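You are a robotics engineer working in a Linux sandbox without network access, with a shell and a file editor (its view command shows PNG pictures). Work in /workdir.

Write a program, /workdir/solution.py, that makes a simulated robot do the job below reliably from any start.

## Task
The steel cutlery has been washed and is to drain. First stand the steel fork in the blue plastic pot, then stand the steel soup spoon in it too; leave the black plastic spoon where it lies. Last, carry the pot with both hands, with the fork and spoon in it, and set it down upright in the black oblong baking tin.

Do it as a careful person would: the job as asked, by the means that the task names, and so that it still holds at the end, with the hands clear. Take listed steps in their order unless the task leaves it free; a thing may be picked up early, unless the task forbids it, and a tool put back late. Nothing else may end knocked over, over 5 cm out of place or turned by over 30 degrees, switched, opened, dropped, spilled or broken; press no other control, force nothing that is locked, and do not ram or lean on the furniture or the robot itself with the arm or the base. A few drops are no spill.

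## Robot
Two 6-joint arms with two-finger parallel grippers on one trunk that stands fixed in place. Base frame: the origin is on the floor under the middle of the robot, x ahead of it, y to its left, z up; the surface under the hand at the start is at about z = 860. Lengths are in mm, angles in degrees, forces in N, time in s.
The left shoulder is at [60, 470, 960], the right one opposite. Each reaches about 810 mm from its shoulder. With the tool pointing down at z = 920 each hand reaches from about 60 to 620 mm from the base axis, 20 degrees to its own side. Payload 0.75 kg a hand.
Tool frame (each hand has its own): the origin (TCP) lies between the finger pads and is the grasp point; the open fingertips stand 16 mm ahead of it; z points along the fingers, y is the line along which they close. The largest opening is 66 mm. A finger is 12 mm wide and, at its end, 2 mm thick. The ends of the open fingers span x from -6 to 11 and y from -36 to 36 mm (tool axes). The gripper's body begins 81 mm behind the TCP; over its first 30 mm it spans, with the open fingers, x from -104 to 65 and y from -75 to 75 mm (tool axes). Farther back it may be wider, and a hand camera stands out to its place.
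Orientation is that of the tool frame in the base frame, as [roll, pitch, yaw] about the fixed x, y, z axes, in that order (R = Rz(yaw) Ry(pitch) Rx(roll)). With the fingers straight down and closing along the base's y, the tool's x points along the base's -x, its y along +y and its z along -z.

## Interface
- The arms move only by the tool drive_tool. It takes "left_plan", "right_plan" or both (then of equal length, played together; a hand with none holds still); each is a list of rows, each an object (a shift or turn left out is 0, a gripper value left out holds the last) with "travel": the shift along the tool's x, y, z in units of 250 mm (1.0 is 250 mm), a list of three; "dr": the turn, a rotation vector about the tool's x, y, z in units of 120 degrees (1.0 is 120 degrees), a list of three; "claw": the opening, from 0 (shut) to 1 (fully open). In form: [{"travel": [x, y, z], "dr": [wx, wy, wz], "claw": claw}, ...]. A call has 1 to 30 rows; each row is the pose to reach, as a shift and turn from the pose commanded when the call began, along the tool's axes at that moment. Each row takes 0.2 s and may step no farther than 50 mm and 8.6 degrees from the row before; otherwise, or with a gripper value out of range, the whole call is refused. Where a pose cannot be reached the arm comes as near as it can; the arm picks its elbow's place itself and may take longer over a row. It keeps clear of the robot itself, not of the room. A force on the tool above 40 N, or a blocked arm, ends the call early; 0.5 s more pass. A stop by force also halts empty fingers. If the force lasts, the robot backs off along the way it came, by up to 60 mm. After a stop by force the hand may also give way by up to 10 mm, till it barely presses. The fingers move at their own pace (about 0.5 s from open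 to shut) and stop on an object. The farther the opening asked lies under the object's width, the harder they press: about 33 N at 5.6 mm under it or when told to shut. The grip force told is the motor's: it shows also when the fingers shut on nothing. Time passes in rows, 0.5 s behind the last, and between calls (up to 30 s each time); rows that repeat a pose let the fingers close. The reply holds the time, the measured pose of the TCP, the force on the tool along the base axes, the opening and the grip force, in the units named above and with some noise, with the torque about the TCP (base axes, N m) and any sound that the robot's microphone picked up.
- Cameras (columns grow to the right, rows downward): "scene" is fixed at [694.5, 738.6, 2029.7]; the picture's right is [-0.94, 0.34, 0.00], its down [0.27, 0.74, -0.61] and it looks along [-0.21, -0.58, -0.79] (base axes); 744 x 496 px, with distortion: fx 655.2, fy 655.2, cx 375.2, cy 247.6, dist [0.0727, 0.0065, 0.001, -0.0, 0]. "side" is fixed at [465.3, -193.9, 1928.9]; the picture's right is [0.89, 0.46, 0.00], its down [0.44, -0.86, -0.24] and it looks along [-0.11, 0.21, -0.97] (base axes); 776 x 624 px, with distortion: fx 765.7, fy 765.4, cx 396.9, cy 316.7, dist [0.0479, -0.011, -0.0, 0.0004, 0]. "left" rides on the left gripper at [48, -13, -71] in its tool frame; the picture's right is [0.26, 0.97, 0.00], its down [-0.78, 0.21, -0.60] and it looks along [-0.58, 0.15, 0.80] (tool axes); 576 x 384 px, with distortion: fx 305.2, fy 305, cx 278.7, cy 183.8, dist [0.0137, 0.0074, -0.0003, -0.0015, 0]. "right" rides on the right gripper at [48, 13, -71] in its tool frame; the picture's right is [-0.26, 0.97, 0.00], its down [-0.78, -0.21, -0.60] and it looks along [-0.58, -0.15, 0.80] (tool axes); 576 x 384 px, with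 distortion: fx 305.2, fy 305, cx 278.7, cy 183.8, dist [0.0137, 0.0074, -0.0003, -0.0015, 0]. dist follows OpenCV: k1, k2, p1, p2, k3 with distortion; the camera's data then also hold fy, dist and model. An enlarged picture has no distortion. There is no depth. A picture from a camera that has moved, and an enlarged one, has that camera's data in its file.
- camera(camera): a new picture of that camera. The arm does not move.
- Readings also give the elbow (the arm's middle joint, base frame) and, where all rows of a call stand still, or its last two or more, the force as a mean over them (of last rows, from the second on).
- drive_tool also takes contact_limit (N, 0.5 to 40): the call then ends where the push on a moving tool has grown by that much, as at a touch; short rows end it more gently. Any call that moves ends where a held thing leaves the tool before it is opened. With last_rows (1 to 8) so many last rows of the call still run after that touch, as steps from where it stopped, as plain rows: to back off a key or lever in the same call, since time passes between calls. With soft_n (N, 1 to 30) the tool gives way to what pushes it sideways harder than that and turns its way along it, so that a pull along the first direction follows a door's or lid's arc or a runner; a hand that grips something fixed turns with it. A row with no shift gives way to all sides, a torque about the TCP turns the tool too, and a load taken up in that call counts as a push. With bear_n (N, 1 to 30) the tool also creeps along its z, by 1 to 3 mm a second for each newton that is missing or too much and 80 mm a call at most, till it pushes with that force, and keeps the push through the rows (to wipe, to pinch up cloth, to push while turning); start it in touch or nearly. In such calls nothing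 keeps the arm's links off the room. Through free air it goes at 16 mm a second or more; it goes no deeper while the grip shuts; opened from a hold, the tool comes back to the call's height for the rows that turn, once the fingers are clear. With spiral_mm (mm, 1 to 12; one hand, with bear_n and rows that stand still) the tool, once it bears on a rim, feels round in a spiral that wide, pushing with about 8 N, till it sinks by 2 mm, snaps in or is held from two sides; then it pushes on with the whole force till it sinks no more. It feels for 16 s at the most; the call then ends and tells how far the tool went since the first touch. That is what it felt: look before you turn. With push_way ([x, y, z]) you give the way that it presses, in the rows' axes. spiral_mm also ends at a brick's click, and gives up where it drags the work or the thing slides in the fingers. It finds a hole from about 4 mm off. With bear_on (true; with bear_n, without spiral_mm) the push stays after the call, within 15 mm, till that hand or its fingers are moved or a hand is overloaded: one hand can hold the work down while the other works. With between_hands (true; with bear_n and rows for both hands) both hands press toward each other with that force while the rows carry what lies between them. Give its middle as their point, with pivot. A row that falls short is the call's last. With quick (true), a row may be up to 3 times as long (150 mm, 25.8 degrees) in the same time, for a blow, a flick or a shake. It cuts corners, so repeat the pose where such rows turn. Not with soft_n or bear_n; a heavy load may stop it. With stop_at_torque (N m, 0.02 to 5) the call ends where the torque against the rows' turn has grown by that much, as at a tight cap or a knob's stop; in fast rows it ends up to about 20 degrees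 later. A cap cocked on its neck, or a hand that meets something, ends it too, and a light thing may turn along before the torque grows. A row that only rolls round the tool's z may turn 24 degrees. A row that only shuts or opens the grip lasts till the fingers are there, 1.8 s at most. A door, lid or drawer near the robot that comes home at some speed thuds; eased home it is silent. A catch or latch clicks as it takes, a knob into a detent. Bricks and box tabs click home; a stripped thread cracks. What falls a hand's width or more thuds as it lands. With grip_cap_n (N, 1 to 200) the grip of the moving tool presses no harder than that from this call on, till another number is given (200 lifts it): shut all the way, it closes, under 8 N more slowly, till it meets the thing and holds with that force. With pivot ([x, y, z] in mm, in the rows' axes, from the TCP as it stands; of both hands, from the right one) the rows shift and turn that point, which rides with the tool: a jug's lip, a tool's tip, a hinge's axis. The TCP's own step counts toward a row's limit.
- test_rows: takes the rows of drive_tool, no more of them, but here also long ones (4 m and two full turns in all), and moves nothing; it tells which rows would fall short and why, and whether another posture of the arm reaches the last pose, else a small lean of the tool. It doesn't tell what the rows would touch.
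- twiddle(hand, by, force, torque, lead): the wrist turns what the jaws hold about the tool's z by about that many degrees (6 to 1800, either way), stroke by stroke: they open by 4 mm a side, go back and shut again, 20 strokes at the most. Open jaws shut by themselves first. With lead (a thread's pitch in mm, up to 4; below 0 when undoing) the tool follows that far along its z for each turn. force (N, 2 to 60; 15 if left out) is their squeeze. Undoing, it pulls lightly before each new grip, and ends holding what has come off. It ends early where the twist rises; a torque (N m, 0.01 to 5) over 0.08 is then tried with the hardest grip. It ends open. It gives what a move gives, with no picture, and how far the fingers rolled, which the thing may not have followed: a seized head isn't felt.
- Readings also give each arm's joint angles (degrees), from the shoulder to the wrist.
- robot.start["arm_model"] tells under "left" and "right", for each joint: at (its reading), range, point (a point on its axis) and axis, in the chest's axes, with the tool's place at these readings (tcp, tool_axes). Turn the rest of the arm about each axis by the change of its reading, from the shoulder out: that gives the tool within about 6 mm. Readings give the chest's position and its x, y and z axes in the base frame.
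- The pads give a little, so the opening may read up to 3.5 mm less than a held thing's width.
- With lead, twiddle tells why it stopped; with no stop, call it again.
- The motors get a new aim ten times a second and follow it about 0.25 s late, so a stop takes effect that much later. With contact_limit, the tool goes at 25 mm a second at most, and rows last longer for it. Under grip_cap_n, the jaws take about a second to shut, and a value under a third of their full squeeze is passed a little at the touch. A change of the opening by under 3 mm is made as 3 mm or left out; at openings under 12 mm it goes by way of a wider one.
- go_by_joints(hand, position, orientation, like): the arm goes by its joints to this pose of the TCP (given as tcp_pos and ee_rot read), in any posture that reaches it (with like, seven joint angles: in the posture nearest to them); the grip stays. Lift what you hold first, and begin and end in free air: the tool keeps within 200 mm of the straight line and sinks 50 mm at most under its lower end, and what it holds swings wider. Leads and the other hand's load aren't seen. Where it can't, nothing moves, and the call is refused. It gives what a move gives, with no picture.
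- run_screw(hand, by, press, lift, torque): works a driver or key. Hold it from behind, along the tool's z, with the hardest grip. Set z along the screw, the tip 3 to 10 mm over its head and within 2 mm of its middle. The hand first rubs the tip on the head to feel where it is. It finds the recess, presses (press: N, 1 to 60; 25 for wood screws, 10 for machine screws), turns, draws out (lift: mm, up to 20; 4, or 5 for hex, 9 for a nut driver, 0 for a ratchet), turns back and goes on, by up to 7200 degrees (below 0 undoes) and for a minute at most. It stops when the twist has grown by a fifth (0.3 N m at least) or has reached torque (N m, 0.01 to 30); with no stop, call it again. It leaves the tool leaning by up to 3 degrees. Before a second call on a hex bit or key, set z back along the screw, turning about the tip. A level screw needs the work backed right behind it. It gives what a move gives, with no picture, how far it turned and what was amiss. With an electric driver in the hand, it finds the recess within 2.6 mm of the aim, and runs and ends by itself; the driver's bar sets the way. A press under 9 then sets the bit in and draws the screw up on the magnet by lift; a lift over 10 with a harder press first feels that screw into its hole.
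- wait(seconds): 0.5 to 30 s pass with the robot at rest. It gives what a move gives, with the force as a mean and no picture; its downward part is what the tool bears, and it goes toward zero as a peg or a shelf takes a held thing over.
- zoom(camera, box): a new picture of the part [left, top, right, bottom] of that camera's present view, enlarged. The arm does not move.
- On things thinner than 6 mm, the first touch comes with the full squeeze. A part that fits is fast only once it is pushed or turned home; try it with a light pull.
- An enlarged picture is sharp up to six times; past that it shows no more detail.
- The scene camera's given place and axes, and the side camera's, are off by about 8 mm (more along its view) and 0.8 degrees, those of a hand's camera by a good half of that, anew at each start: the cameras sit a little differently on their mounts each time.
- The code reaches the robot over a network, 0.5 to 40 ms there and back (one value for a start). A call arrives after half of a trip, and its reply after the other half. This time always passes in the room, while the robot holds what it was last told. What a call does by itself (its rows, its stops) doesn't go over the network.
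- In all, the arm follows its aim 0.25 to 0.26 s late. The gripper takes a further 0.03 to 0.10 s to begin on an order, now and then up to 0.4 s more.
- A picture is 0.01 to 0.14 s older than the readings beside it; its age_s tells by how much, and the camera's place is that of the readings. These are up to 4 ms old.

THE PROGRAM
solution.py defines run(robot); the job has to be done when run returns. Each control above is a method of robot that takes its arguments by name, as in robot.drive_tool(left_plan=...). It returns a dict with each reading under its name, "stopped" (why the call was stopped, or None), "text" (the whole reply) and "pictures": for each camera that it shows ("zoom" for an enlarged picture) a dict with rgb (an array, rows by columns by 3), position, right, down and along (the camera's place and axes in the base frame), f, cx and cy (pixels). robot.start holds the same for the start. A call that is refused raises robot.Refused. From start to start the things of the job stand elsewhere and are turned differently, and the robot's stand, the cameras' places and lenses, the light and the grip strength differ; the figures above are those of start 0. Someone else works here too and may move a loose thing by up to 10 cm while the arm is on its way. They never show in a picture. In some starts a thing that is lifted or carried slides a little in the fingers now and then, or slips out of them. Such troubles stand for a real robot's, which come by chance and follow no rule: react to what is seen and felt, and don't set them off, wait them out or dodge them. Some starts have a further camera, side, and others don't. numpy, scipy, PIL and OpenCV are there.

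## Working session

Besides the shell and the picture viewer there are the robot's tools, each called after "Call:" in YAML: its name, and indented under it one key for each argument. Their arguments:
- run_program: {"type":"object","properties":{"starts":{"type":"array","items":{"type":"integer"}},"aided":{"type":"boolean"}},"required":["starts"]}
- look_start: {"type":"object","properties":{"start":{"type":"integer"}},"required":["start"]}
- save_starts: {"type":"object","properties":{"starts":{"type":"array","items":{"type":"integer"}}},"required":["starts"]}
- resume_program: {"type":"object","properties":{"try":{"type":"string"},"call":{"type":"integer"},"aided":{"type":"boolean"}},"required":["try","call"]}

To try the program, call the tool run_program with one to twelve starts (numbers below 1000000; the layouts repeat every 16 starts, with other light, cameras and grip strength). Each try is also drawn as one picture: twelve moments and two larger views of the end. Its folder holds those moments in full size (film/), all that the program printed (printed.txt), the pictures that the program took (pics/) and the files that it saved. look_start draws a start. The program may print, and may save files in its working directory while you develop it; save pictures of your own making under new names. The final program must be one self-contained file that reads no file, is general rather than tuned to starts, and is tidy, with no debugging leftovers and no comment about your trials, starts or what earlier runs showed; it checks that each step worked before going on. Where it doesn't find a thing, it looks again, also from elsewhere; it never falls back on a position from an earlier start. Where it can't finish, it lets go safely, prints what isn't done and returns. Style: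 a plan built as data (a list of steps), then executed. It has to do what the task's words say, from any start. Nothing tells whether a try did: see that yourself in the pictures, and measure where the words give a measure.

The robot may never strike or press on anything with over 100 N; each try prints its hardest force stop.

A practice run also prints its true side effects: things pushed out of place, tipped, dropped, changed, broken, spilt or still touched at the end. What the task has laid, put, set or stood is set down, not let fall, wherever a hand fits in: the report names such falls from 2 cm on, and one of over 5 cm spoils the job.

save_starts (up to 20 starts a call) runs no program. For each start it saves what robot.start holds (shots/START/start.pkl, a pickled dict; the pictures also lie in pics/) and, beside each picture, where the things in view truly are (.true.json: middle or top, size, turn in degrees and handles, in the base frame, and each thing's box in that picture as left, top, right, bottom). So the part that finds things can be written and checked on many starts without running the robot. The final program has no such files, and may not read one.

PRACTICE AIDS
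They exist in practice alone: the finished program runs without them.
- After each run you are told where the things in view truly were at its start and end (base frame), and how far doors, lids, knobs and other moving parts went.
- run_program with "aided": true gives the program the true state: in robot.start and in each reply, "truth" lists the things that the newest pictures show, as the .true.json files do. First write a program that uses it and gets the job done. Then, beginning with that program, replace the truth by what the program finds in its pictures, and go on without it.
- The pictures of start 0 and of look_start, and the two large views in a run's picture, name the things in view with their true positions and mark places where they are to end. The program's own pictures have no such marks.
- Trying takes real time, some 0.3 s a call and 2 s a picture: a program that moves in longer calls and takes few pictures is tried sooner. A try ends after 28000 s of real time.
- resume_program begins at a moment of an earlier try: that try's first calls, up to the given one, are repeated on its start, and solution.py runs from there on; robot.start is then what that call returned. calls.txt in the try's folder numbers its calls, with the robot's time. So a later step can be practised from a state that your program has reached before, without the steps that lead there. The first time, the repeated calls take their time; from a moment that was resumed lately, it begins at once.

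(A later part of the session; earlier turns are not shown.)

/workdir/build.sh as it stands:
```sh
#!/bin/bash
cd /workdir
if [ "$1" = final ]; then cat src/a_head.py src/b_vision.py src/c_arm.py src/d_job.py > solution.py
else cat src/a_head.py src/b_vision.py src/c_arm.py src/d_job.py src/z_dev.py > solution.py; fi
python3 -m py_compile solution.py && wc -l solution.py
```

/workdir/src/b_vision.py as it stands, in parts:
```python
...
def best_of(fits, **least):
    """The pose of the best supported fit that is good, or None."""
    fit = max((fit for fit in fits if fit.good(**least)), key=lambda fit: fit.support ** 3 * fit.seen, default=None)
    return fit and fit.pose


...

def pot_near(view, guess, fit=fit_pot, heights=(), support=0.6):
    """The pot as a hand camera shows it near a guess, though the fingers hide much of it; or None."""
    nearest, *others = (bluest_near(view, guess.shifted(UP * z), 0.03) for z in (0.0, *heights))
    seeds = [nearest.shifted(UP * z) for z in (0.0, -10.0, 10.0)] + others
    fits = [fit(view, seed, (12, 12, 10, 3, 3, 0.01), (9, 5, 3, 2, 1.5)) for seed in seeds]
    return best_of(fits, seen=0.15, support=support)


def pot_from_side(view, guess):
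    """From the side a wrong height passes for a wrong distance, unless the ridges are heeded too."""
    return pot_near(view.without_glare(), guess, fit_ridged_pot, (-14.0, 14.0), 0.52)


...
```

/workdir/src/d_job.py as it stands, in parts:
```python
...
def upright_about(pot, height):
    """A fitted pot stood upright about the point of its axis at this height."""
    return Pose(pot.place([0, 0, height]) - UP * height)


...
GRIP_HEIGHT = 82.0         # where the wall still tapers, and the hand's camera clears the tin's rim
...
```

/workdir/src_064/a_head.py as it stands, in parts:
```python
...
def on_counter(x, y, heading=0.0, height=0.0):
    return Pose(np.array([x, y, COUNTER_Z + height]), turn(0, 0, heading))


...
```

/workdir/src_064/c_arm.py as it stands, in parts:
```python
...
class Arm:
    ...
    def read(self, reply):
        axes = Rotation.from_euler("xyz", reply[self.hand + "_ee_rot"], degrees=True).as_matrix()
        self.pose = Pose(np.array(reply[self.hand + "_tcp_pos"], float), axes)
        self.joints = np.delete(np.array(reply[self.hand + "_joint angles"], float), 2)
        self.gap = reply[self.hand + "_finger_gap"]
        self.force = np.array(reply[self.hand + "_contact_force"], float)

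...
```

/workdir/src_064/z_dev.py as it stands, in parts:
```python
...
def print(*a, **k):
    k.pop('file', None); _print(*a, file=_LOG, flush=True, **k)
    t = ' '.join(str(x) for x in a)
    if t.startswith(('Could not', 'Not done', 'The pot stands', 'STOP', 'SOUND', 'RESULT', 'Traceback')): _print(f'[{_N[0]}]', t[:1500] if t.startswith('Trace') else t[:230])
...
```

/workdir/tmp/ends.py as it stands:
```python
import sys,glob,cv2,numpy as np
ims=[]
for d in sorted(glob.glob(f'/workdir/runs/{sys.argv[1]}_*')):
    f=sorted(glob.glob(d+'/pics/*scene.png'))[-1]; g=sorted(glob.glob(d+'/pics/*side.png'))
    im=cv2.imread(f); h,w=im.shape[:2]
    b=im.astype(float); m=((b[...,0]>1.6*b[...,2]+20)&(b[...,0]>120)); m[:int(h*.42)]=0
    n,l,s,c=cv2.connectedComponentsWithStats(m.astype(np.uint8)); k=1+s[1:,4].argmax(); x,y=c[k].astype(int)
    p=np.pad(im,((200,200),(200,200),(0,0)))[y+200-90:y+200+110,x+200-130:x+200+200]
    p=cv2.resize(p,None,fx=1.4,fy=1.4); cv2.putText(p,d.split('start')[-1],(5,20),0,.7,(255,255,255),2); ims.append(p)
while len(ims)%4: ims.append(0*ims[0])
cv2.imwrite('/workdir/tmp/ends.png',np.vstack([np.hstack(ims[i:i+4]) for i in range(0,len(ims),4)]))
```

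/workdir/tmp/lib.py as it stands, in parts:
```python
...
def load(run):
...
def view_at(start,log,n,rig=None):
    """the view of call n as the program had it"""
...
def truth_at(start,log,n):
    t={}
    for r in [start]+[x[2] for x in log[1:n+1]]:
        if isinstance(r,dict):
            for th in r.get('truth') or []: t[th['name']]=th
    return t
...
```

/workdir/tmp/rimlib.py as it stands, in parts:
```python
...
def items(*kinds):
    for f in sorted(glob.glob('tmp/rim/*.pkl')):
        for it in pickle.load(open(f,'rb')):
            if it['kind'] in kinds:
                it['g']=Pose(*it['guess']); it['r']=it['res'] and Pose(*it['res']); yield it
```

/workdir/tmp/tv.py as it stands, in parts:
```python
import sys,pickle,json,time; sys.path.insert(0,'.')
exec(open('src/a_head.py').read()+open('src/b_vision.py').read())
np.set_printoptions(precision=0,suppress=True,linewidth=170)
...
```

View /workdir/tmp/chk.png

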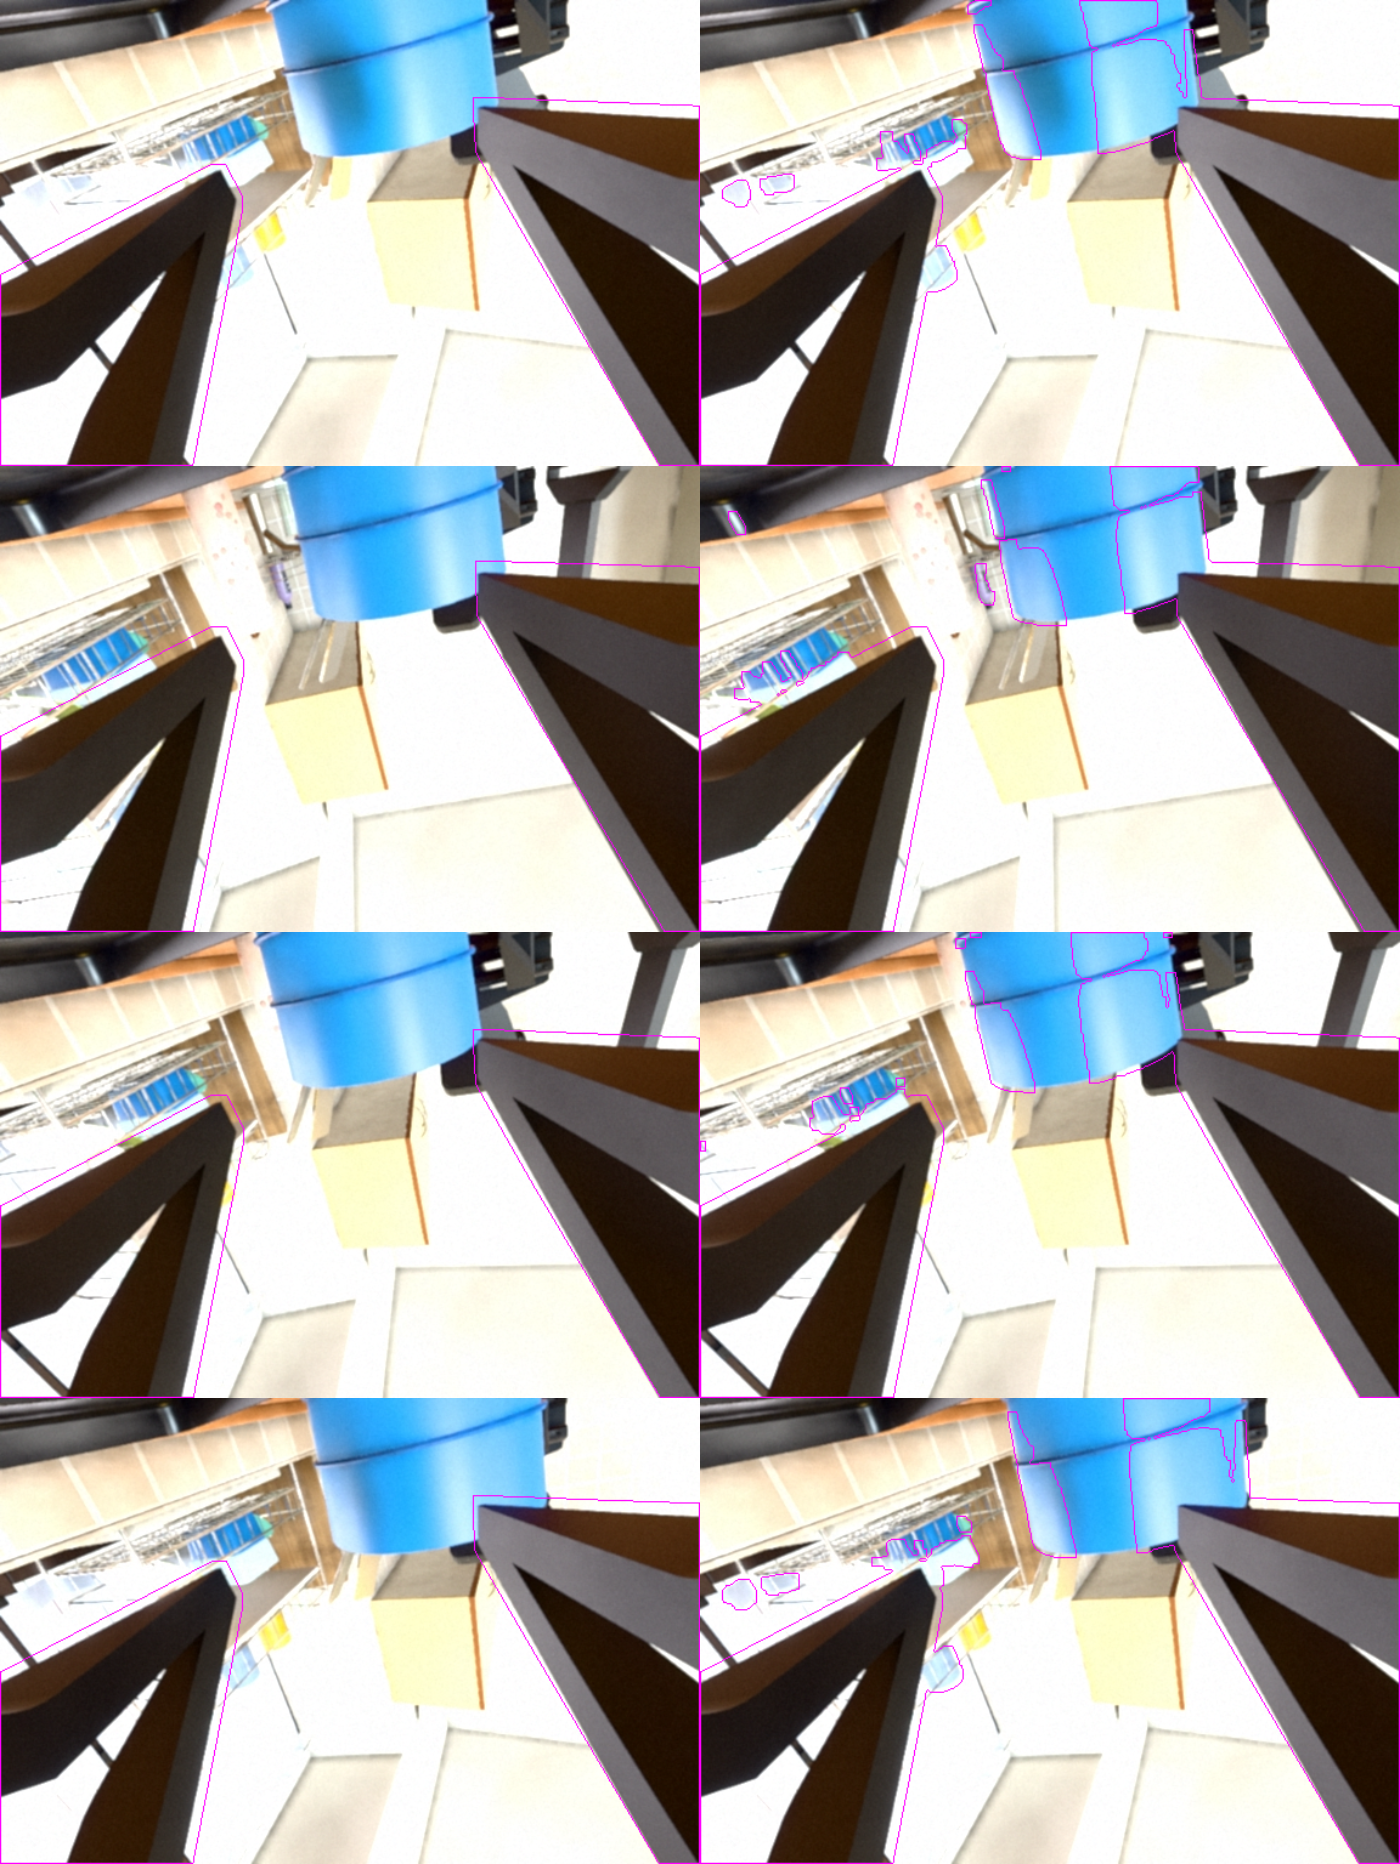

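```bash
cd /workdir && cat > tmp/chk9.py <<'E'
import re,glob
rows=[]
for f in sorted(glob.glob('/workdir/runs/06[0-8]_*/trace.txt')):
    on=False
    for l in open(f):
        if l.startswith('=='): on='take the pot' in l
        m=re.match(r'\s+\[(\d+)\] best_of pot_near (.*) \[\] -> (.*)',l)
        if on and m:
            fits=[tuple(map(float,x.split('/'))) for x in m.group(2).split()]
            if len(fits)!=5: continue
            def best(seen):
                c=[(s*u**3,i) for i,(s,u) in enumerate(fits) if s>=seen and u>=.52]
                return max(c)[1] if c else None
            rows.append((f.split('/')[3],m.group(1),fits,best(.15),best(.08)))
print(len(rows))
for r in rows:
    if r[3]!=r[4]: print(r)
import numpy as np
b=np.array([r[2][r[4]] for r in rows if r[4] is not None]); print(np.percentile(b,[0,1,5,25,50],axis=0))
print('none',[r for r in rows if r[4] is None])
print('small seen, any support',sorted({f for r in rows for f in r[2] if f[0]<.15}))
E
python3 tmp/chk9.py; ls tmp/*.py | tr '\n' ' '
```

```text
140
('068_start4014', '185', [(0.3, 0.35), (0.16, 0.32), (0.35, 0.15), (0.12, 1.0), (0.39, 0.0)], None, 3)
('068_start4014', '207', [(0.23, 0.38), (0.11, 0.92), (0.37, 0.22), (0.11, 1.0), (0.36, 0.21)], None, 3)
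('068_start4014', '226', [(0.2, 0.41), (0.18, 0.43), (0.33, 0.21), (0.14, 0.91), (0.33, 0.21)], None, 3)
('068_start4014', '246', [(0.22, 0.3), (0.14, 0.41), (0.34, 0.32), (0.11, 1.0), (0.36, 0.17)], None, 3)
[[0.11   0.57  ]
 [0.1139 0.57  ]
 [0.2095 0.6295]
 [0.33   0.89  ]
 [0.38   0.935 ]]
none []
small seen, any support [(0.11, 0.92), (0.11, 1.0), (0.12, 1.0), (0.14, 0.41), (0.14, 0.91)]
tmp/a.py tmp/above.py tmp/b.py tmp/chk141.py tmp/chk6.py tmp/chk7.py tmp/chk8.py tmp/chk9.py tmp/cradle.py tmp/cradle2.py tmp/cradlesum.py tmp/cradlesum2.py tmp/cs.py tmp/d1.py tmp/d2.py tmp/deg.py tmp/ds.py tmp/e_pinch.py tmp/ends.py tmp/endsup.py tmp/eq.py tmp/ev.py tmp/ev2.py tmp/ev6.py tmp/exp_sq.py tmp/exp_tail.py tmp/expo.py tmp/fb.py tmp/fc.py tmp/ff.py tmp/final_058.py tmp/final_065.py tmp/final_check.py tmp/fl.py tmp/fl2.py tmp/fl3.py tmp/fp.py tmp/fr.py tmp/gr.py tmp/gr2.py tmp/hd.py tmp/ih.py tmp/ih2.py tmp/ih3.py tmp/ih4.py tmp/ih5.py tmp/ih6.py tmp/ih7.py tmp/ih8.py tmp/ih9.py tmp/ins.py tmp/lean.py tmp/lib.py tmp/mini.py tmp/mkabove.py tmp/mkh.py tmp/mkover.py tmp/mkrep.py tmp/mkrim.py tmp/mkrow.py tmp/mkside.py tmp/mkx.py tmp/mont.py tmp/mont2.py tmp/old_check.py tmp/over.py tmp/p2.py tmp/pc.py tmp/potfit.py tmp/r1.py tmp/r2.py tmp/r3.py tmp/r4.py tmp/r5.py tmp/r6.py tmp/r61.py tmp/rank.py tmp/rc.py tmp/rc2.py tmp/rc3.py tmp/reach.py tmp/rect1.py tmp/rect2.py tmp/reg57.py tmp/resume_tail.py tmp/rh.py tmp/ridge.py tmp/ridge2.py tmp/ridgesum.py tmp/rimlib.py tmp/sb.py tmp/sidelib.py tmp/sq.py tmp/sq2.py tmp/sq3.py tmp/sq4.py tmp/st.py tmp/sum.py tmp/t1.py tmp/t2.py tmp/t3.py tmp/t4.py tmp/t5.py tmp/t6.py tmp/tb.py tmp/tc.py tmp/tf.py tmp/tilts.py tmp/tilts2.py tmp/tips.py tmp/tk.py tmp/tl.py tmp/tp.py tmp/tp2.py tmp/tp3.py tmp/tp4.py tmp/tp5.py tmp/tq.py tmp/tr1.py tmp/trials.py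 tmp/ts.py tmp/tt.py tmp/tv.py tmp/v126.py tmp/v141.py tmp/v148.py tmp/v56.py tmp/v61.py tmp/v61b.py 
```

```bash
cd /workdir && python3 - <<'E'
p='src/b_vision.py'; s=open(p).read()
for old,new in (('heights=(), support=0.6):','heights=(), seen=0.15, support=0.6):'),
 ('return best_of(fits, seen=0.15, support=support)','return best_of(fits, seen=seen, support=support)'),
 ('fit_ridged_pot, (-14.0, 14.0), 0.52)','fit_ridged_pot, (-14.0, 14.0), seen=0.08, support=0.52)')):
    assert s.count(old)==1,old; s=s.replace(old,new)
open(p,'w').write(s)
E
cat > tmp/chk8.py <<'E'
exec(open('/workdir/tmp/lib.py').read())
start,log=load('068_start4014')
for n,g in ((185,(358.7,58.1)),(207,(377.4,60.9)),(226,(358.7,58.1)),(246,(377.4,60.9)),(267,(358.7,58.1))):
    v,rig=view_at(start,log,n); p=pot_from_side(v,on_counter(*g)); print(n,p and upright_about(p,GRIP_HEIGHT).at)
start,log=load('068_start4004')
for n in (12,38,41,43,45,46,50): print(n,{k:v.get('middle') for k,v in truth_at(start,log,n).items() if 'pot' in k})
E
python3 tmp/chk8.py; sed -n '/^\[3[5-9]\]/,/Could not/p' runs/068_start4004/trace.txt | head -20 | cut -c1-200; grep -A3 -n "\[27[3-6]\] best_of" runs/068_start4014/trace.txt | cut -c1-200 | head
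```

```text
185 [339.1  62.7 839.4]
207 [355.9  69.7 846.3]
226 [346.1  62.1 840.7]
246 [340.3  61.3 840.3]
267 [345.8  60.1 839.1]
12 {'cutlery pot': None}
38 {'cutlery pot': None}
41 {'cutlery pot': None}
43 {'cutlery pot': None}
45 {'cutlery pot': None}
46 {'cutlery pot': None}
50 {'cutlery pot': None}
[35] t=55.6 travel<stand_in_pot l n=30 p=[ 302.1  127.6 1149.4] d=[-10.2  -7.5 -16.5] dR=[-9.1  4.3 27.5] F=[0.0, -0.8, -7.9] gap=11.6 g=32.8
[36] t=58.3 travel<stand_in_pot l n=11 p=[ 312.9  136.  1166.1] d=[0.6 0.9 0.2] dR=[-0.1 -0.   0.2] F=[3.6, -7.1, 0.2] gap=11.6 g=33.2
      TRUTH [37] fork ([285.0, 151.0, 1122.0], 168.0, 32) [1069.0, 1176.0]
   [37] best_of pot_near 0.90/1.00 0.90/1.00 0.91/1.00 [] -> <[337.9 -21.  870. ] h-0 t3.2>
   [37] pot_mismatch  [] -> 0.00
[38] t=61.8 move<settle<stand_in_pot l n=11 p=[ 363.2  -22.9 1148.2] d=[-0.6 -0.2 -2.6] dR=[ 0.   0.3 -0.3] F=[-5.2, 17.4, -7.7] gap=11.6 g=33.5
      TRUTH [39] fork ([372.0, -20.0, 1096.0], 167.0, 74) [1003.0, 1188.0]
   [39] pot_by_rim  [] -> <[339.3 -14.7 869.8] h0 t0.0>
   [39] pot_mismatch  [] -> 0.40
[40] t=63.8 move<rise<check_pot_is_at l n=4 p=[ 362.5  -22.8 1168.8] d=[-1.3 -0.1 -1.2] dR=[-0.3  0.2 -0.3] F=[-4.7, 18.2, -9.7] gap=11.6 g=32.5
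[41] t=70.3 travel<park<survey l n=30 p=[ 310.6  340.  1130.3] d=[0.6 0.  0.3] dR=[ 0.  -0.1 -0.3] F=[11.2, -6.2, 4.5] gap=11.6 g=32.9
[42] t=71.0 travel<park<survey l n=1 p=[ 310.4  340.1 1130.2] d=[0.4 0.1 0.2] dR=[ 0.  -0.1 -0.3] F=[10.7, -5.6, 5.3] gap=11.6 g=33.2
      TRUTH [44] fork ([335.0, 304.0, 1099.0], -64.0, 15) [1071.0, 1127.0]
   [45] best_of find_pot 1.00/0.99 [] -> <[352.    0.3 859.9] h0 t0.0>
   [45] find_pot  [] -> <[352.    0.3 859.9] h0 t0.0>
   [45] survey  [] -> {pot: <[352.    0.3 859.9] h0 t0.0>, tin: <[551.2 -64.9 860. ] h86 t0.0>}
Could not stand the fork in the pot: the pot is not under the hand.
317:   [274] best_of pot_in_cradle 0.51/0.86 0.51/0.85 [] -> <[384.4  59.4 867.1] h-80 t3.0>
318:   [275] best_of pot_in_cradle 0.47/0.82 0.47/0.83 [] -> <[344.7  56.5 844.9] h80 t2.8>
319-[276] t=477.0 move<take_pot l n=6 p=[380.1 114.3 954.5] d=[0.4 0.6 0.3] dR=[ 0.3 -0.4 -0.1] F=[-9.1, 8.2, 3.4] gap=65.9 g=0.0
320-[276] t=477.0 move<take_pot r n=6 p=[340.6  11.  930.2] d=[ 0.4 -0.8 -0.4] dR=[-0.5  0.   0. ] F=[-8.0, -11.4, 3.7] gap=65.9 g=0.1
321-[277] t=478.3 move<press_in_place<take_pot l n=4 p=[376.9 110.5 954.6] d=[-2.8 -3.8  0.4] dR=[ 0.1 -0.3 -0.7] F=[-10.8, 10.9, 4.3] gap=65.9 g=0.1
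```

```bash
cd /workdir && awk 'length>120' src/[a-d]_*.py; cp -r src src_069 && ./build.sh final && cp solution.py tmp/final_069.py && diff tmp/final_065.py solution.py
```

```text
1933 solution.py
449a450,455
> def nearer(view, piece, rise):
>     """A piece moved along its line of sight till it lies so much higher."""
>     way = view.eye - middle_of(piece)
>     return piece.shifted(way * rise / way[2])
> 
> 
505c511
< def pot_near(view, guess, fit=fit_pot, heights=(), support=0.6):
---
> def pot_near(view, guess, fit=fit_pot, heights=(), seen=0.15, support=0.6):
510c516
<     return best_of(fits, seen=0.15, support=support)
---
>     return best_of(fits, seen=seen, support=support)
515c521
<     return pot_near(view.without_glare(), guess, fit_ridged_pot, (-14.0, 14.0), 0.52)
---
>     return pot_near(view.without_glare(), guess, fit_ridged_pot, (-14.0, 14.0), seen=0.08, support=0.52)
1115a1122
> HEIGHT_ERRORS = (0.0, 16.0, 32.0, -16.0)       # by which the counter may lie nearer to a hand than its readings tell
1236c1243,1244
<     pieces = (recognise(view, kind, guess, job.rivals_of(kind), lead=0.0) for guess in places)
---
>     guesses = [nearer(view, place, error) for error in HEIGHT_ERRORS for place in places]
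>     pieces = (recognise(view, kind, guess, job.rivals_of(kind), lead=0.0) for guess in guesses)
```

Call:
run_program:
  starts: [88000,88001,88002,88003,88004,88005,88006,88007,88012,88013,88014,88015]
  aided: false

```text
start 88000: the program ran to its end; ended at 325 s after 274 calls; force stops 0; side effects: none; picture: runs/069_start88000/film.png
truly, at the start (base frame, mm): fork middle [294.0, 180.0, 863.0], turned -90.0 degrees; cutlery pot middle [372.0, 57.0, 918.0], turned -92.0 degrees; soup spoon middle [368.0, -143.0, 863.0], turned -97.0 degrees; pie tin middle [631.0, 47.0, 877.0], turned 99.0 degrees; salad spoon middle [324.0, 350.0, 863.0], turned -90.0 degrees
truly, at the end (base frame, mm): fork middle [599.0, 42.0, 947.0], turned 168.0 degrees; cutlery pot middle [579.0, 37.0, 922.0], turned -91.0 degrees; soup spoon middle [587.0, 56.0, 946.0], turned -134.0 degrees; pie tin middle [631.0, 47.0, 877.0], turned 99.0 degrees; salad spoon middle [324.0, 350.0, 863.0], turned -90.0 degrees
truly, parts that move: cutlery drawer slides from 0 (shut) to 351 (open) mm: 0 at the start, 0 to 0 on the way, 0 at the end
The pot stands in the tin with the fork and the spoon in it.

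start 88001: the program ran to its end; ended at 328 s after 282 calls; force stops 0; side effects: none; picture: runs/069_start88001/film.png
truly, at the start (base frame, mm): fork middle [273.0, 229.0, 863.0], turned 102.0 degrees; cutlery pot middle [374.0, 100.0, 918.0], turned -90.0 degrees; soup spoon middle [275.0, -124.0, 863.0], turned -107.0 degrees; pie tin middle [620.0, 81.0, 877.0], turned 101.0 degrees; salad spoon middle [344.0, 400.0, 863.0], turned -90.0 degrees
truly, at the end (base frame, mm): fork middle [603.0, 45.0, 947.0], turned 174.0 degrees; cutlery pot middle [582.0, 57.0, 922.0], turned -85.0 degrees; soup spoon middle [596.0, 48.0, 947.0], turned 157.0 degrees; pie tin middle [620.0, 81.0, 877.0], turned 101.0 degrees; salad spoon middle [344.0, 400.0, 863.0], turned -90.0 degrees
truly, parts that move: utensil drawer slides from 0 (shut) to 351 (open) mm: 0 at the start, 0 to 0 on the way, 0 at the end; cutlery drawer slides from 0 (shut) to 351 (open) mm: 0 at the start, 0 to 0 on the way, 0 at the end
The pot stands in the tin with the fork and the spoon in it.

start 88002: the program ran to its end; ended at 308 s after 263 calls; force stops 0; side effects: none; picture: runs/069_start88002/film.png
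truly, at the start (base frame, mm): fork middle [279.0, 187.0, 863.0], turned -89.0 degrees; cutlery pot middle [376.0, 50.0, 918.0], turned -90.0 degrees; soup spoon middle [276.0, -53.0, 862.0], turned 15.0 degrees; pie tin middle [610.0, 13.0, 877.0], turned 0.0 degrees; salad spoon middle [346.0, 350.0, 863.0], turned -90.0 degrees
truly, at the end (base frame, mm): fork middle [583.0, 12.0, 947.0], turned -175.0 degrees; cutlery pot middle [563.0, 4.0, 922.0], turned -93.0 degrees; soup spoon middle [577.0, 10.0, 948.0], turned -158.0 degrees; pie tin middle [610.0, 13.0, 877.0], turned 0.0 degrees; salad spoon middle [346.0, 350.0, 863.0], turned -90.0 degrees
truly, parts that move: cutlery drawer slides from 0 (shut) to 351 (open) mm: 0 at the start, 0 to 0 on the way, 0 at the end; utensil drawer slides from 0 (shut) to 351 (open) mm: 0 at the start, 0 to 0 on the way, 0 at the end
The pot stands in the tin with the fork and the spoon in it.

start 88003: the program ran to its end; ended at 358 s after 298 calls; force stops 0; side effects: none; picture: runs/069_start88003/film.png
truly, at the start (base frame, mm): fork middle [309.0, 127.0, 863.0], turned 104.0 degrees; cutlery pot middle [302.0, -37.0, 918.0], turned -100.0 degrees; soup spoon middle [366.0, -187.0, 863.0], turned -35.0 degrees; pie tin middle [646.0, -33.0, 877.0], turned 78.0 degrees; salad spoon middle [380.0, 300.0, 863.0], turned -90.0 degrees
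truly, at the end (base frame, mm): fork middle [618.0, -20.0, 948.0], turned 170.0 degrees; cutlery pot middle [594.0, -20.0, 922.0], turned -110.0 degrees; soup spoon middle [610.0, -23.0, 947.0], turned 175.0 degrees; pie tin middle [646.0, -33.0, 877.0], turned 78.0 degrees; salad spoon middle [380.0, 300.0, 863.0], turned -90.0 degrees
truly, parts that move: utensil drawer slides from 0 (shut) to 351 (open) mm: 0 at the start, 0 to 0 on the way, 0 at the end
Could not pick up the fork: the fork is no longer under the hand.
The pot stands in the tin with the fork and the spoon in it.

start 88004: the program ran to its end; ended at 319 s after 270 calls; force stops 0; side effects: none; picture: runs/069_start88004/film.png
truly, at the start (base frame, mm): fork middle [304.0, 112.0, 863.0], turned -4.0 degrees; cutlery pot middle [356.0, 0.0, 918.0], turned -90.0 degrees; soup spoon middle [311.0, -199.0, 863.0], turned -2.0 degrees; pie tin middle [554.0, -65.0, 877.0], turned -95.0 degrees; salad spoon middle [326.0, 300.0, 863.0], turned -90.0 degrees
truly, at the end (base frame, mm): fork middle [557.0, -44.0, 946.0], turned 148.0 degrees; cutlery pot middle [534.0, -43.0, 922.0], turned -89.0 degrees; soup spoon middle [552.0, -38.0, 945.0], turned -165.0 degrees; pie tin middle [554.0, -65.0, 877.0], turned -95.0 degrees; salad spoon middle [326.0, 300.0, 863.0], turned -90.0 degrees; mug middle [377.0, 607.0, 905.0], turned -100.0 degrees
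truly, parts that move: utensil drawer slides from 0 (shut) to 351 (open) mm: 0 at the start, 0 to 0 on the way, 0 at the end; cutlery drawer slides from 0 (shut) to 351 (open) mm: 0 at the start, 0 to 0 on the way, 0 at the end
Could not stand the fork in the pot: the pot is not under the hand.
The pot stands in the tin with the fork and the spoon in it.

start 88005: the program ran to its end; ended at 347 s after 301 calls; force stops 0; side effects: none; picture: runs/069_start88005/film.png
truly, at the start (base frame, mm): fork middle [364.0, 225.0, 863.0], turned -12.0 degrees; cutlery pot middle [265.0, 132.0, 918.0], turned -4.0 degrees; soup spoon middle [309.0, -162.0, 863.0], turned 174.0 degrees; pie tin middle [571.0, 24.0, 877.0], turned -86.0 degrees; salad spoon middle [324.0, 400.0, 863.0], turned -90.0 degrees
truly, at the end (base frame, mm): fork middle [573.0, 33.0, 946.0], turned 178.0 degrees; cutlery pot middle [553.0, 25.0, 922.0], turned -5.0 degrees; soup spoon middle [562.0, 42.0, 946.0], turned -120.0 degrees; pie tin middle [571.0, 24.0, 877.0], turned -86.0 degrees; salad spoon middle [324.0, 400.0, 863.0], turned -90.0 degrees
truly, parts that move: utensil drawer slides from 0 (shut) to 351 (open) mm: 0 at the start, 0 to 0 on the way, 0 at the end
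The pot stands in the tin with the fork and the spoon in it.

start 88006: the program ran to its end; ended at 325 s after 275 calls; force stops 0; side effects: none; picture: runs/069_start88006/film.png
truly, at the start (base frame, mm): fork middle [258.0, 180.0, 863.0], turned 86.0 degrees; cutlery pot middle [387.0, 50.0, 918.0], turned -90.0 degrees; soup spoon middle [361.0, -145.0, 863.0], turned 75.0 degrees; pie tin middle [575.0, -36.0, 877.0], turned 88.0 degrees; salad spoon middle [357.0, 350.0, 863.0], turned -90.0 degrees
truly, at the end (base frame, mm): fork middle [580.0, -15.0, 947.0], turned 163.0 degrees; cutlery pot middle [560.0, -17.0, 922.0], turned -89.0 degrees; soup spoon middle [571.0, 0.0, 946.0], turned -141.0 degrees; pie tin middle [575.0, -36.0, 877.0], turned 88.0 degrees; salad spoon middle [357.0, 350.0, 863.0], turned -90.0 degrees
truly, parts that move: towel drawer slides from 0 (shut) to 351 (open) mm: 0 at the start, 0 to 0 on the way, 0 at the end
The pot stands in the tin with the fork and the spoon in it.

start 88007: the program ran to its end; ended at 361 s after 311 calls; force stops 0; side effects: none; picture: runs/069_start88007/film.png
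truly, at the start (base frame, mm): fork middle [281.0, 168.0, 863.0], turned -171.0 degrees; cutlery pot middle [353.0, 50.0, 918.0], turned -90.0 degrees; soup spoon middle [319.0, -172.0, 863.0], turned -15.0 degrees; pie tin middle [596.0, 170.0, 877.0], turned -67.0 degrees; salad spoon middle [323.0, 350.0, 863.0], turned -90.0 degrees
truly, at the end (base frame, mm): fork middle [592.0, 85.0, 945.0], turned 155.0 degrees; cutlery pot middle [571.0, 88.0, 922.0], turned -100.0 degrees; soup spoon middle [587.0, 71.0, 948.0], turned 170.0 degrees; pie tin middle [596.0, 170.0, 877.0], turned -67.0 degrees; salad spoon middle [323.0, 350.0, 863.0], turned -90.0 degrees
truly, parts that move: cutlery drawer slides from 0 (shut) to 351 (open) mm: 0 at the start, 0 to 0 on the way, 0 at the end; utensil drawer slides from 0 (shut) to 351 (open) mm: 0 at the start, 0 to 0 on the way, 0 at the end
Could not pick up the spoon: stopped in row 7 (right hand): the held thing left the tool; the commanded pose is now the measured one.
Could not stand the spoon in the pot: the spoon is not in the hand.
The pot stands in the tin with the fork and the spoon in it.

start 88012: the program ran to its end; ended at 363 s after 315 calls; force stops 0; side effects: none; picture: runs/069_start88012/film.png
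truly, at the start (base frame, mm): fork middle [294.0, 230.0, 863.0], turned -90.0 degrees; cutlery pot middle [381.0, 177.0, 918.0], turned -123.0 degrees; soup spoon middle [271.0, -64.0, 863.0], turned -112.0 degrees; pie tin middle [632.0, 204.0, 877.0], turned -82.0 degrees; salad spoon middle [324.0, 400.0, 863.0], turned -90.0 degrees; drinking bottle cap middle [600.0, 560.0, 1077.0], turned -90.0 degrees
truly, at the end (base frame, mm): fork middle [613.0, 104.0, 948.0], turned 155.0 degrees; cutlery pot middle [590.0, 115.0, 922.0], turned -141.0 degrees; soup spoon middle [605.0, 108.0, 947.0], turned 159.0 degrees; pie tin middle [632.0, 204.0, 877.0], turned -82.0 degrees; salad spoon middle [324.0, 400.0, 863.0], turned -90.0 degrees
Could not pick up the fork: stopped in row 7 (left hand): the held thing left the tool; the commanded pose is now the measured one.
Could not stand the fork in the pot: the fork is not in the hand.
Could not pick up the fork: the fork is no longer under the hand.
The pot stands in the tin with the fork and the spoon in it.

start 88013: the program ran to its end; ended at 332 s after 268 calls; force stops 0; side effects: none; picture: runs/069_start88013/film.png
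truly, at the start (base frame, mm): fork middle [290.0, 156.0, 863.0], turned 10.0 degrees; cutlery pot middle [353.0, 50.0, 918.0], turned -90.0 degrees; soup spoon middle [291.0, -184.0, 863.0], turned -104.0 degrees; pie tin middle [603.0, 39.0, 877.0], turned 86.0 degrees; salad spoon middle [323.0, 350.0, 863.0], turned -90.0 degrees
truly, at the end (base frame, mm): fork middle [589.0, 47.0, 948.0], turned 175.0 degrees; cutlery pot middle [567.0, 42.0, 922.0], turned -91.0 degrees; soup spoon middle [578.0, 59.0, 946.0], turned -144.0 degrees; pie tin middle [603.0, 39.0, 877.0], turned 86.0 degrees; salad spoon middle [323.0, 350.0, 863.0], turned -90.0 degrees
truly, parts that move: utensil drawer slides from 0 (shut) to 351 (open) mm: 0 at the start, 0 to 0 on the way, 0 at the end; cutlery drawer slides from 0 (shut) to 351 (open) mm: 0 at the start, 0 to 0 on the way, 0 at the end
The pot stands in the tin with the fork and the spoon in it.

start 88014: the program ran to its end; ended at 324 s after 286 calls; force stops 0; side effects: none; picture: runs/069_start88014/film.png
truly, at the start (base frame, mm): fork middle [263.0, 169.0, 863.0], turned -154.0 degrees; cutlery pot middle [366.0, 50.0, 918.0], turned -90.0 degrees; soup spoon middle [313.0, -117.0, 863.0], turned 67.0 degrees; pie tin middle [588.0, 65.0, 877.0], turned 104.0 degrees; salad spoon middle [336.0, 350.0, 863.0], turned -90.0 degrees
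truly, at the end (base frame, mm): fork middle [551.0, 27.0, 945.0], turned 173.0 degrees; cutlery pot middle [531.0, 21.0, 922.0], turned -90.0 degrees; soup spoon middle [548.0, 21.0, 949.0], turned -154.0 degrees; pie tin middle [588.0, 65.0, 877.0], turned 105.0 degrees; salad spoon middle [336.0, 350.0, 863.0], turned -90.0 degrees; mug middle [377.0, 657.0, 905.0], turned -100.0 degrees
truly, parts that move: cutlery drawer slides from 0 (shut) to 351 (open) mm: 0 at the start, 0 to 0 on the way, 0 at the end; utensil drawer slides from 0 (shut) to 351 (open) mm: 0 at the start, 0 to 0 on the way, 0 at the end; towel drawer slides from 0 (shut) to 351 (open) mm: 0 at the start, 0 to 0 on the way, 0 at the end
Could not set the pot down in the tin: the tin has been moved.
The pot stands in the tin with the fork and the spoon in it.

start 88015: the program ran to its end; ended at 350 s after 290 calls; force stops 0; side effects: none; picture: runs/069_start88015/film.png
truly, at the start (base frame, mm): fork middle [289.0, 191.0, 863.0], turned -169.0 degrees; cutlery pot middle [386.0, -48.0, 918.0], turned -153.0 degrees; soup spoon middle [244.0, 46.0, 863.0], turned 77.0 degrees; pie tin middle [611.0, -80.0, 877.0], turned -95.0 degrees; salad spoon middle [347.0, 350.0, 863.0], turned -90.0 degrees
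truly, at the end (base frame, mm): fork middle [594.0, -48.0, 948.0], turned 143.0 degrees; cutlery pot middle [577.0, -35.0, 922.0], turned -156.0 degrees; soup spoon middle [599.0, -37.0, 947.0], turned 147.0 degrees; pie tin middle [611.0, -80.0, 877.0], turned -95.0 degrees; salad spoon middle [347.0, 350.0, 863.0], turned -90.0 degrees
truly, parts that move: cutlery drawer slides from 0 (shut) to 351 (open) mm: 0 at the start, 0 to 0 on the way, 0 at the end; utensil drawer slides from 0 (shut) to 351 (open) mm: 0 at the start, 0 to 0 on the way, 0 at the end
Could not pick up the fork: the fork is no longer under the hand.
The pot stands in the tin with the fork and the spoon in it.
```

```bash
cd /workdir && python3 tmp/ends.py 069; ls runs/069_start88014/pics | grep -E "scene.png|side.png" | tail -14 | tr '\n' ' '; ./build.sh
```

```text
110_side.png 184_scene.png 185_side.png 192_scene.png 193_side.png 200_scene.png 201_side.png 207_scene.png 208_side.png 261_scene.png 268_scene.png 275_scene.png 303_side.png 304_scene.png 2018 solution.py
```

View /workdir/tmp/ends.png

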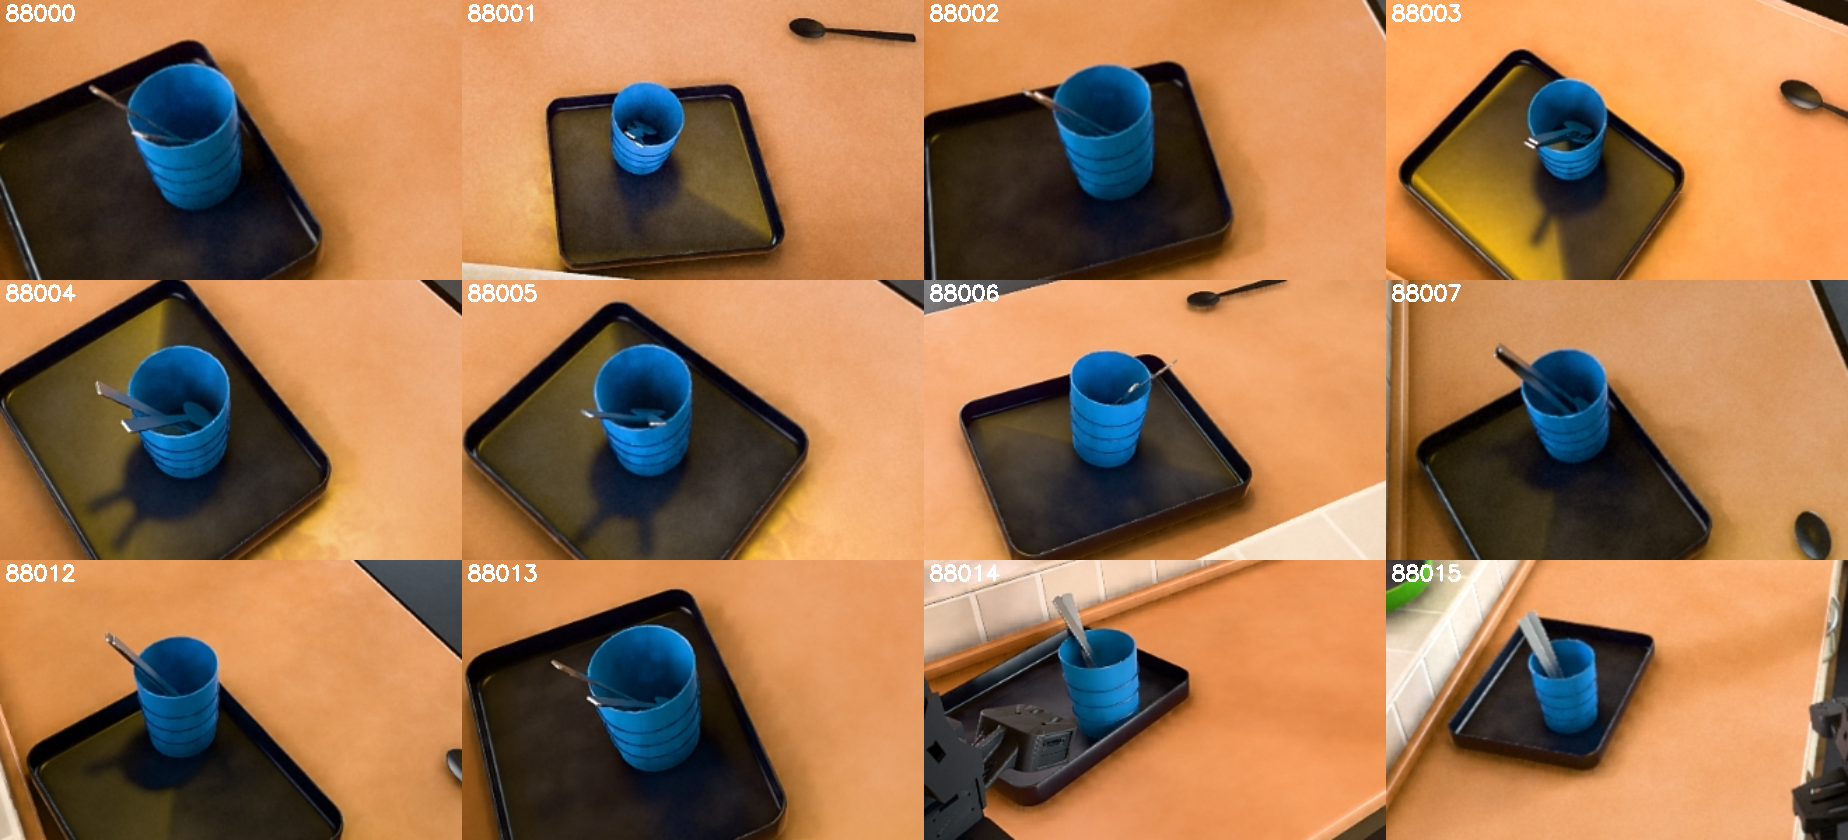

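View /workdir/runs/069_start88014/film.png

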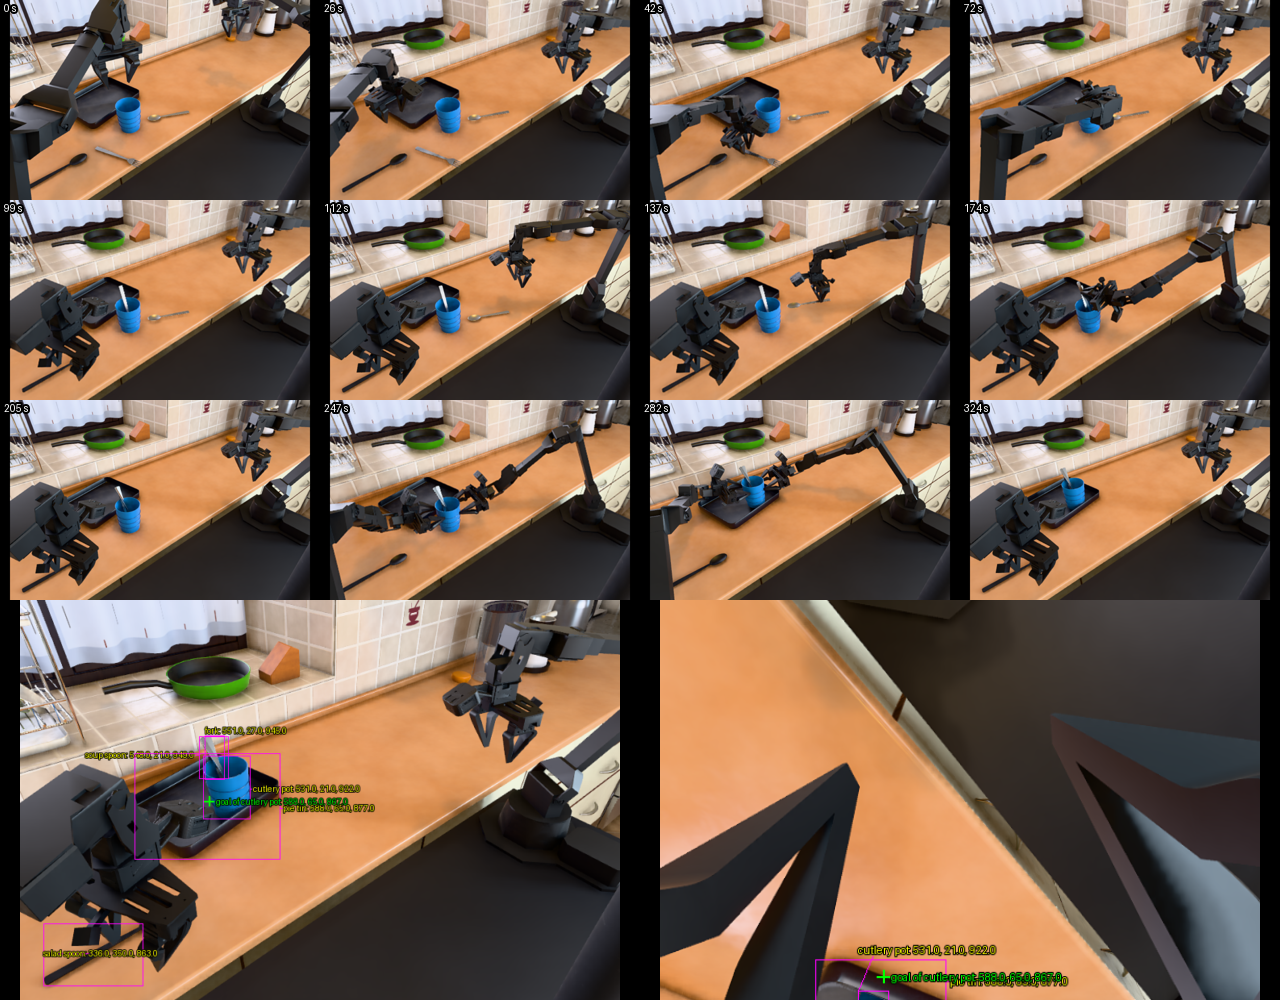

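Call:
run_program:
  starts: [88014]
  aided: true

```text
start 88014: the program ran to its end; ended at 325 s after 284 calls; force stops 0; side effects: none; picture: runs/070_start88014/film.png
truly, at the start (base frame, mm): fork middle [263.0, 169.0, 863.0], turned -154.0 degrees; cutlery pot middle [366.0, 50.0, 918.0], turned -90.0 degrees; soup spoon middle [313.0, -117.0, 863.0], turned 67.0 degrees; pie tin middle [588.0, 65.0, 877.0], turned 104.0 degrees; salad spoon middle [336.0, 350.0, 863.0], turned -90.0 degrees
truly, at the end (base frame, mm): fork middle [551.0, 23.0, 945.0], turned -175.0 degrees; cutlery pot middle [531.0, 20.0, 922.0], turned -80.0 degrees; soup spoon middle [556.0, 9.0, 951.0], turned -157.0 degrees; pie tin middle [588.0, 65.0, 877.0], turned 105.0 degrees; salad spoon middle [336.0, 350.0, 863.0], turned -90.0 degrees; mug middle [377.0, 657.0, 905.0], turned -100.0 degrees
truly, parts that move: cutlery drawer slides from 0 (shut) to 351 (open) mm: 0 at the start, 0 to 0 on the way, 0 at the end; utensil drawer slides from 0 (shut) to 351 (open) mm: 0 at the start, 0 to 0 on the way, 0 at the end; towel drawer slides from 0 (shut) to 351 (open) mm: 0 at the start, 0 to 0 on the way, 0 at the end
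[234] Could not set the pot down in the tin: the tin has been moved.
[284] The pot stands in the tin with the fork and the spoon in it.
```

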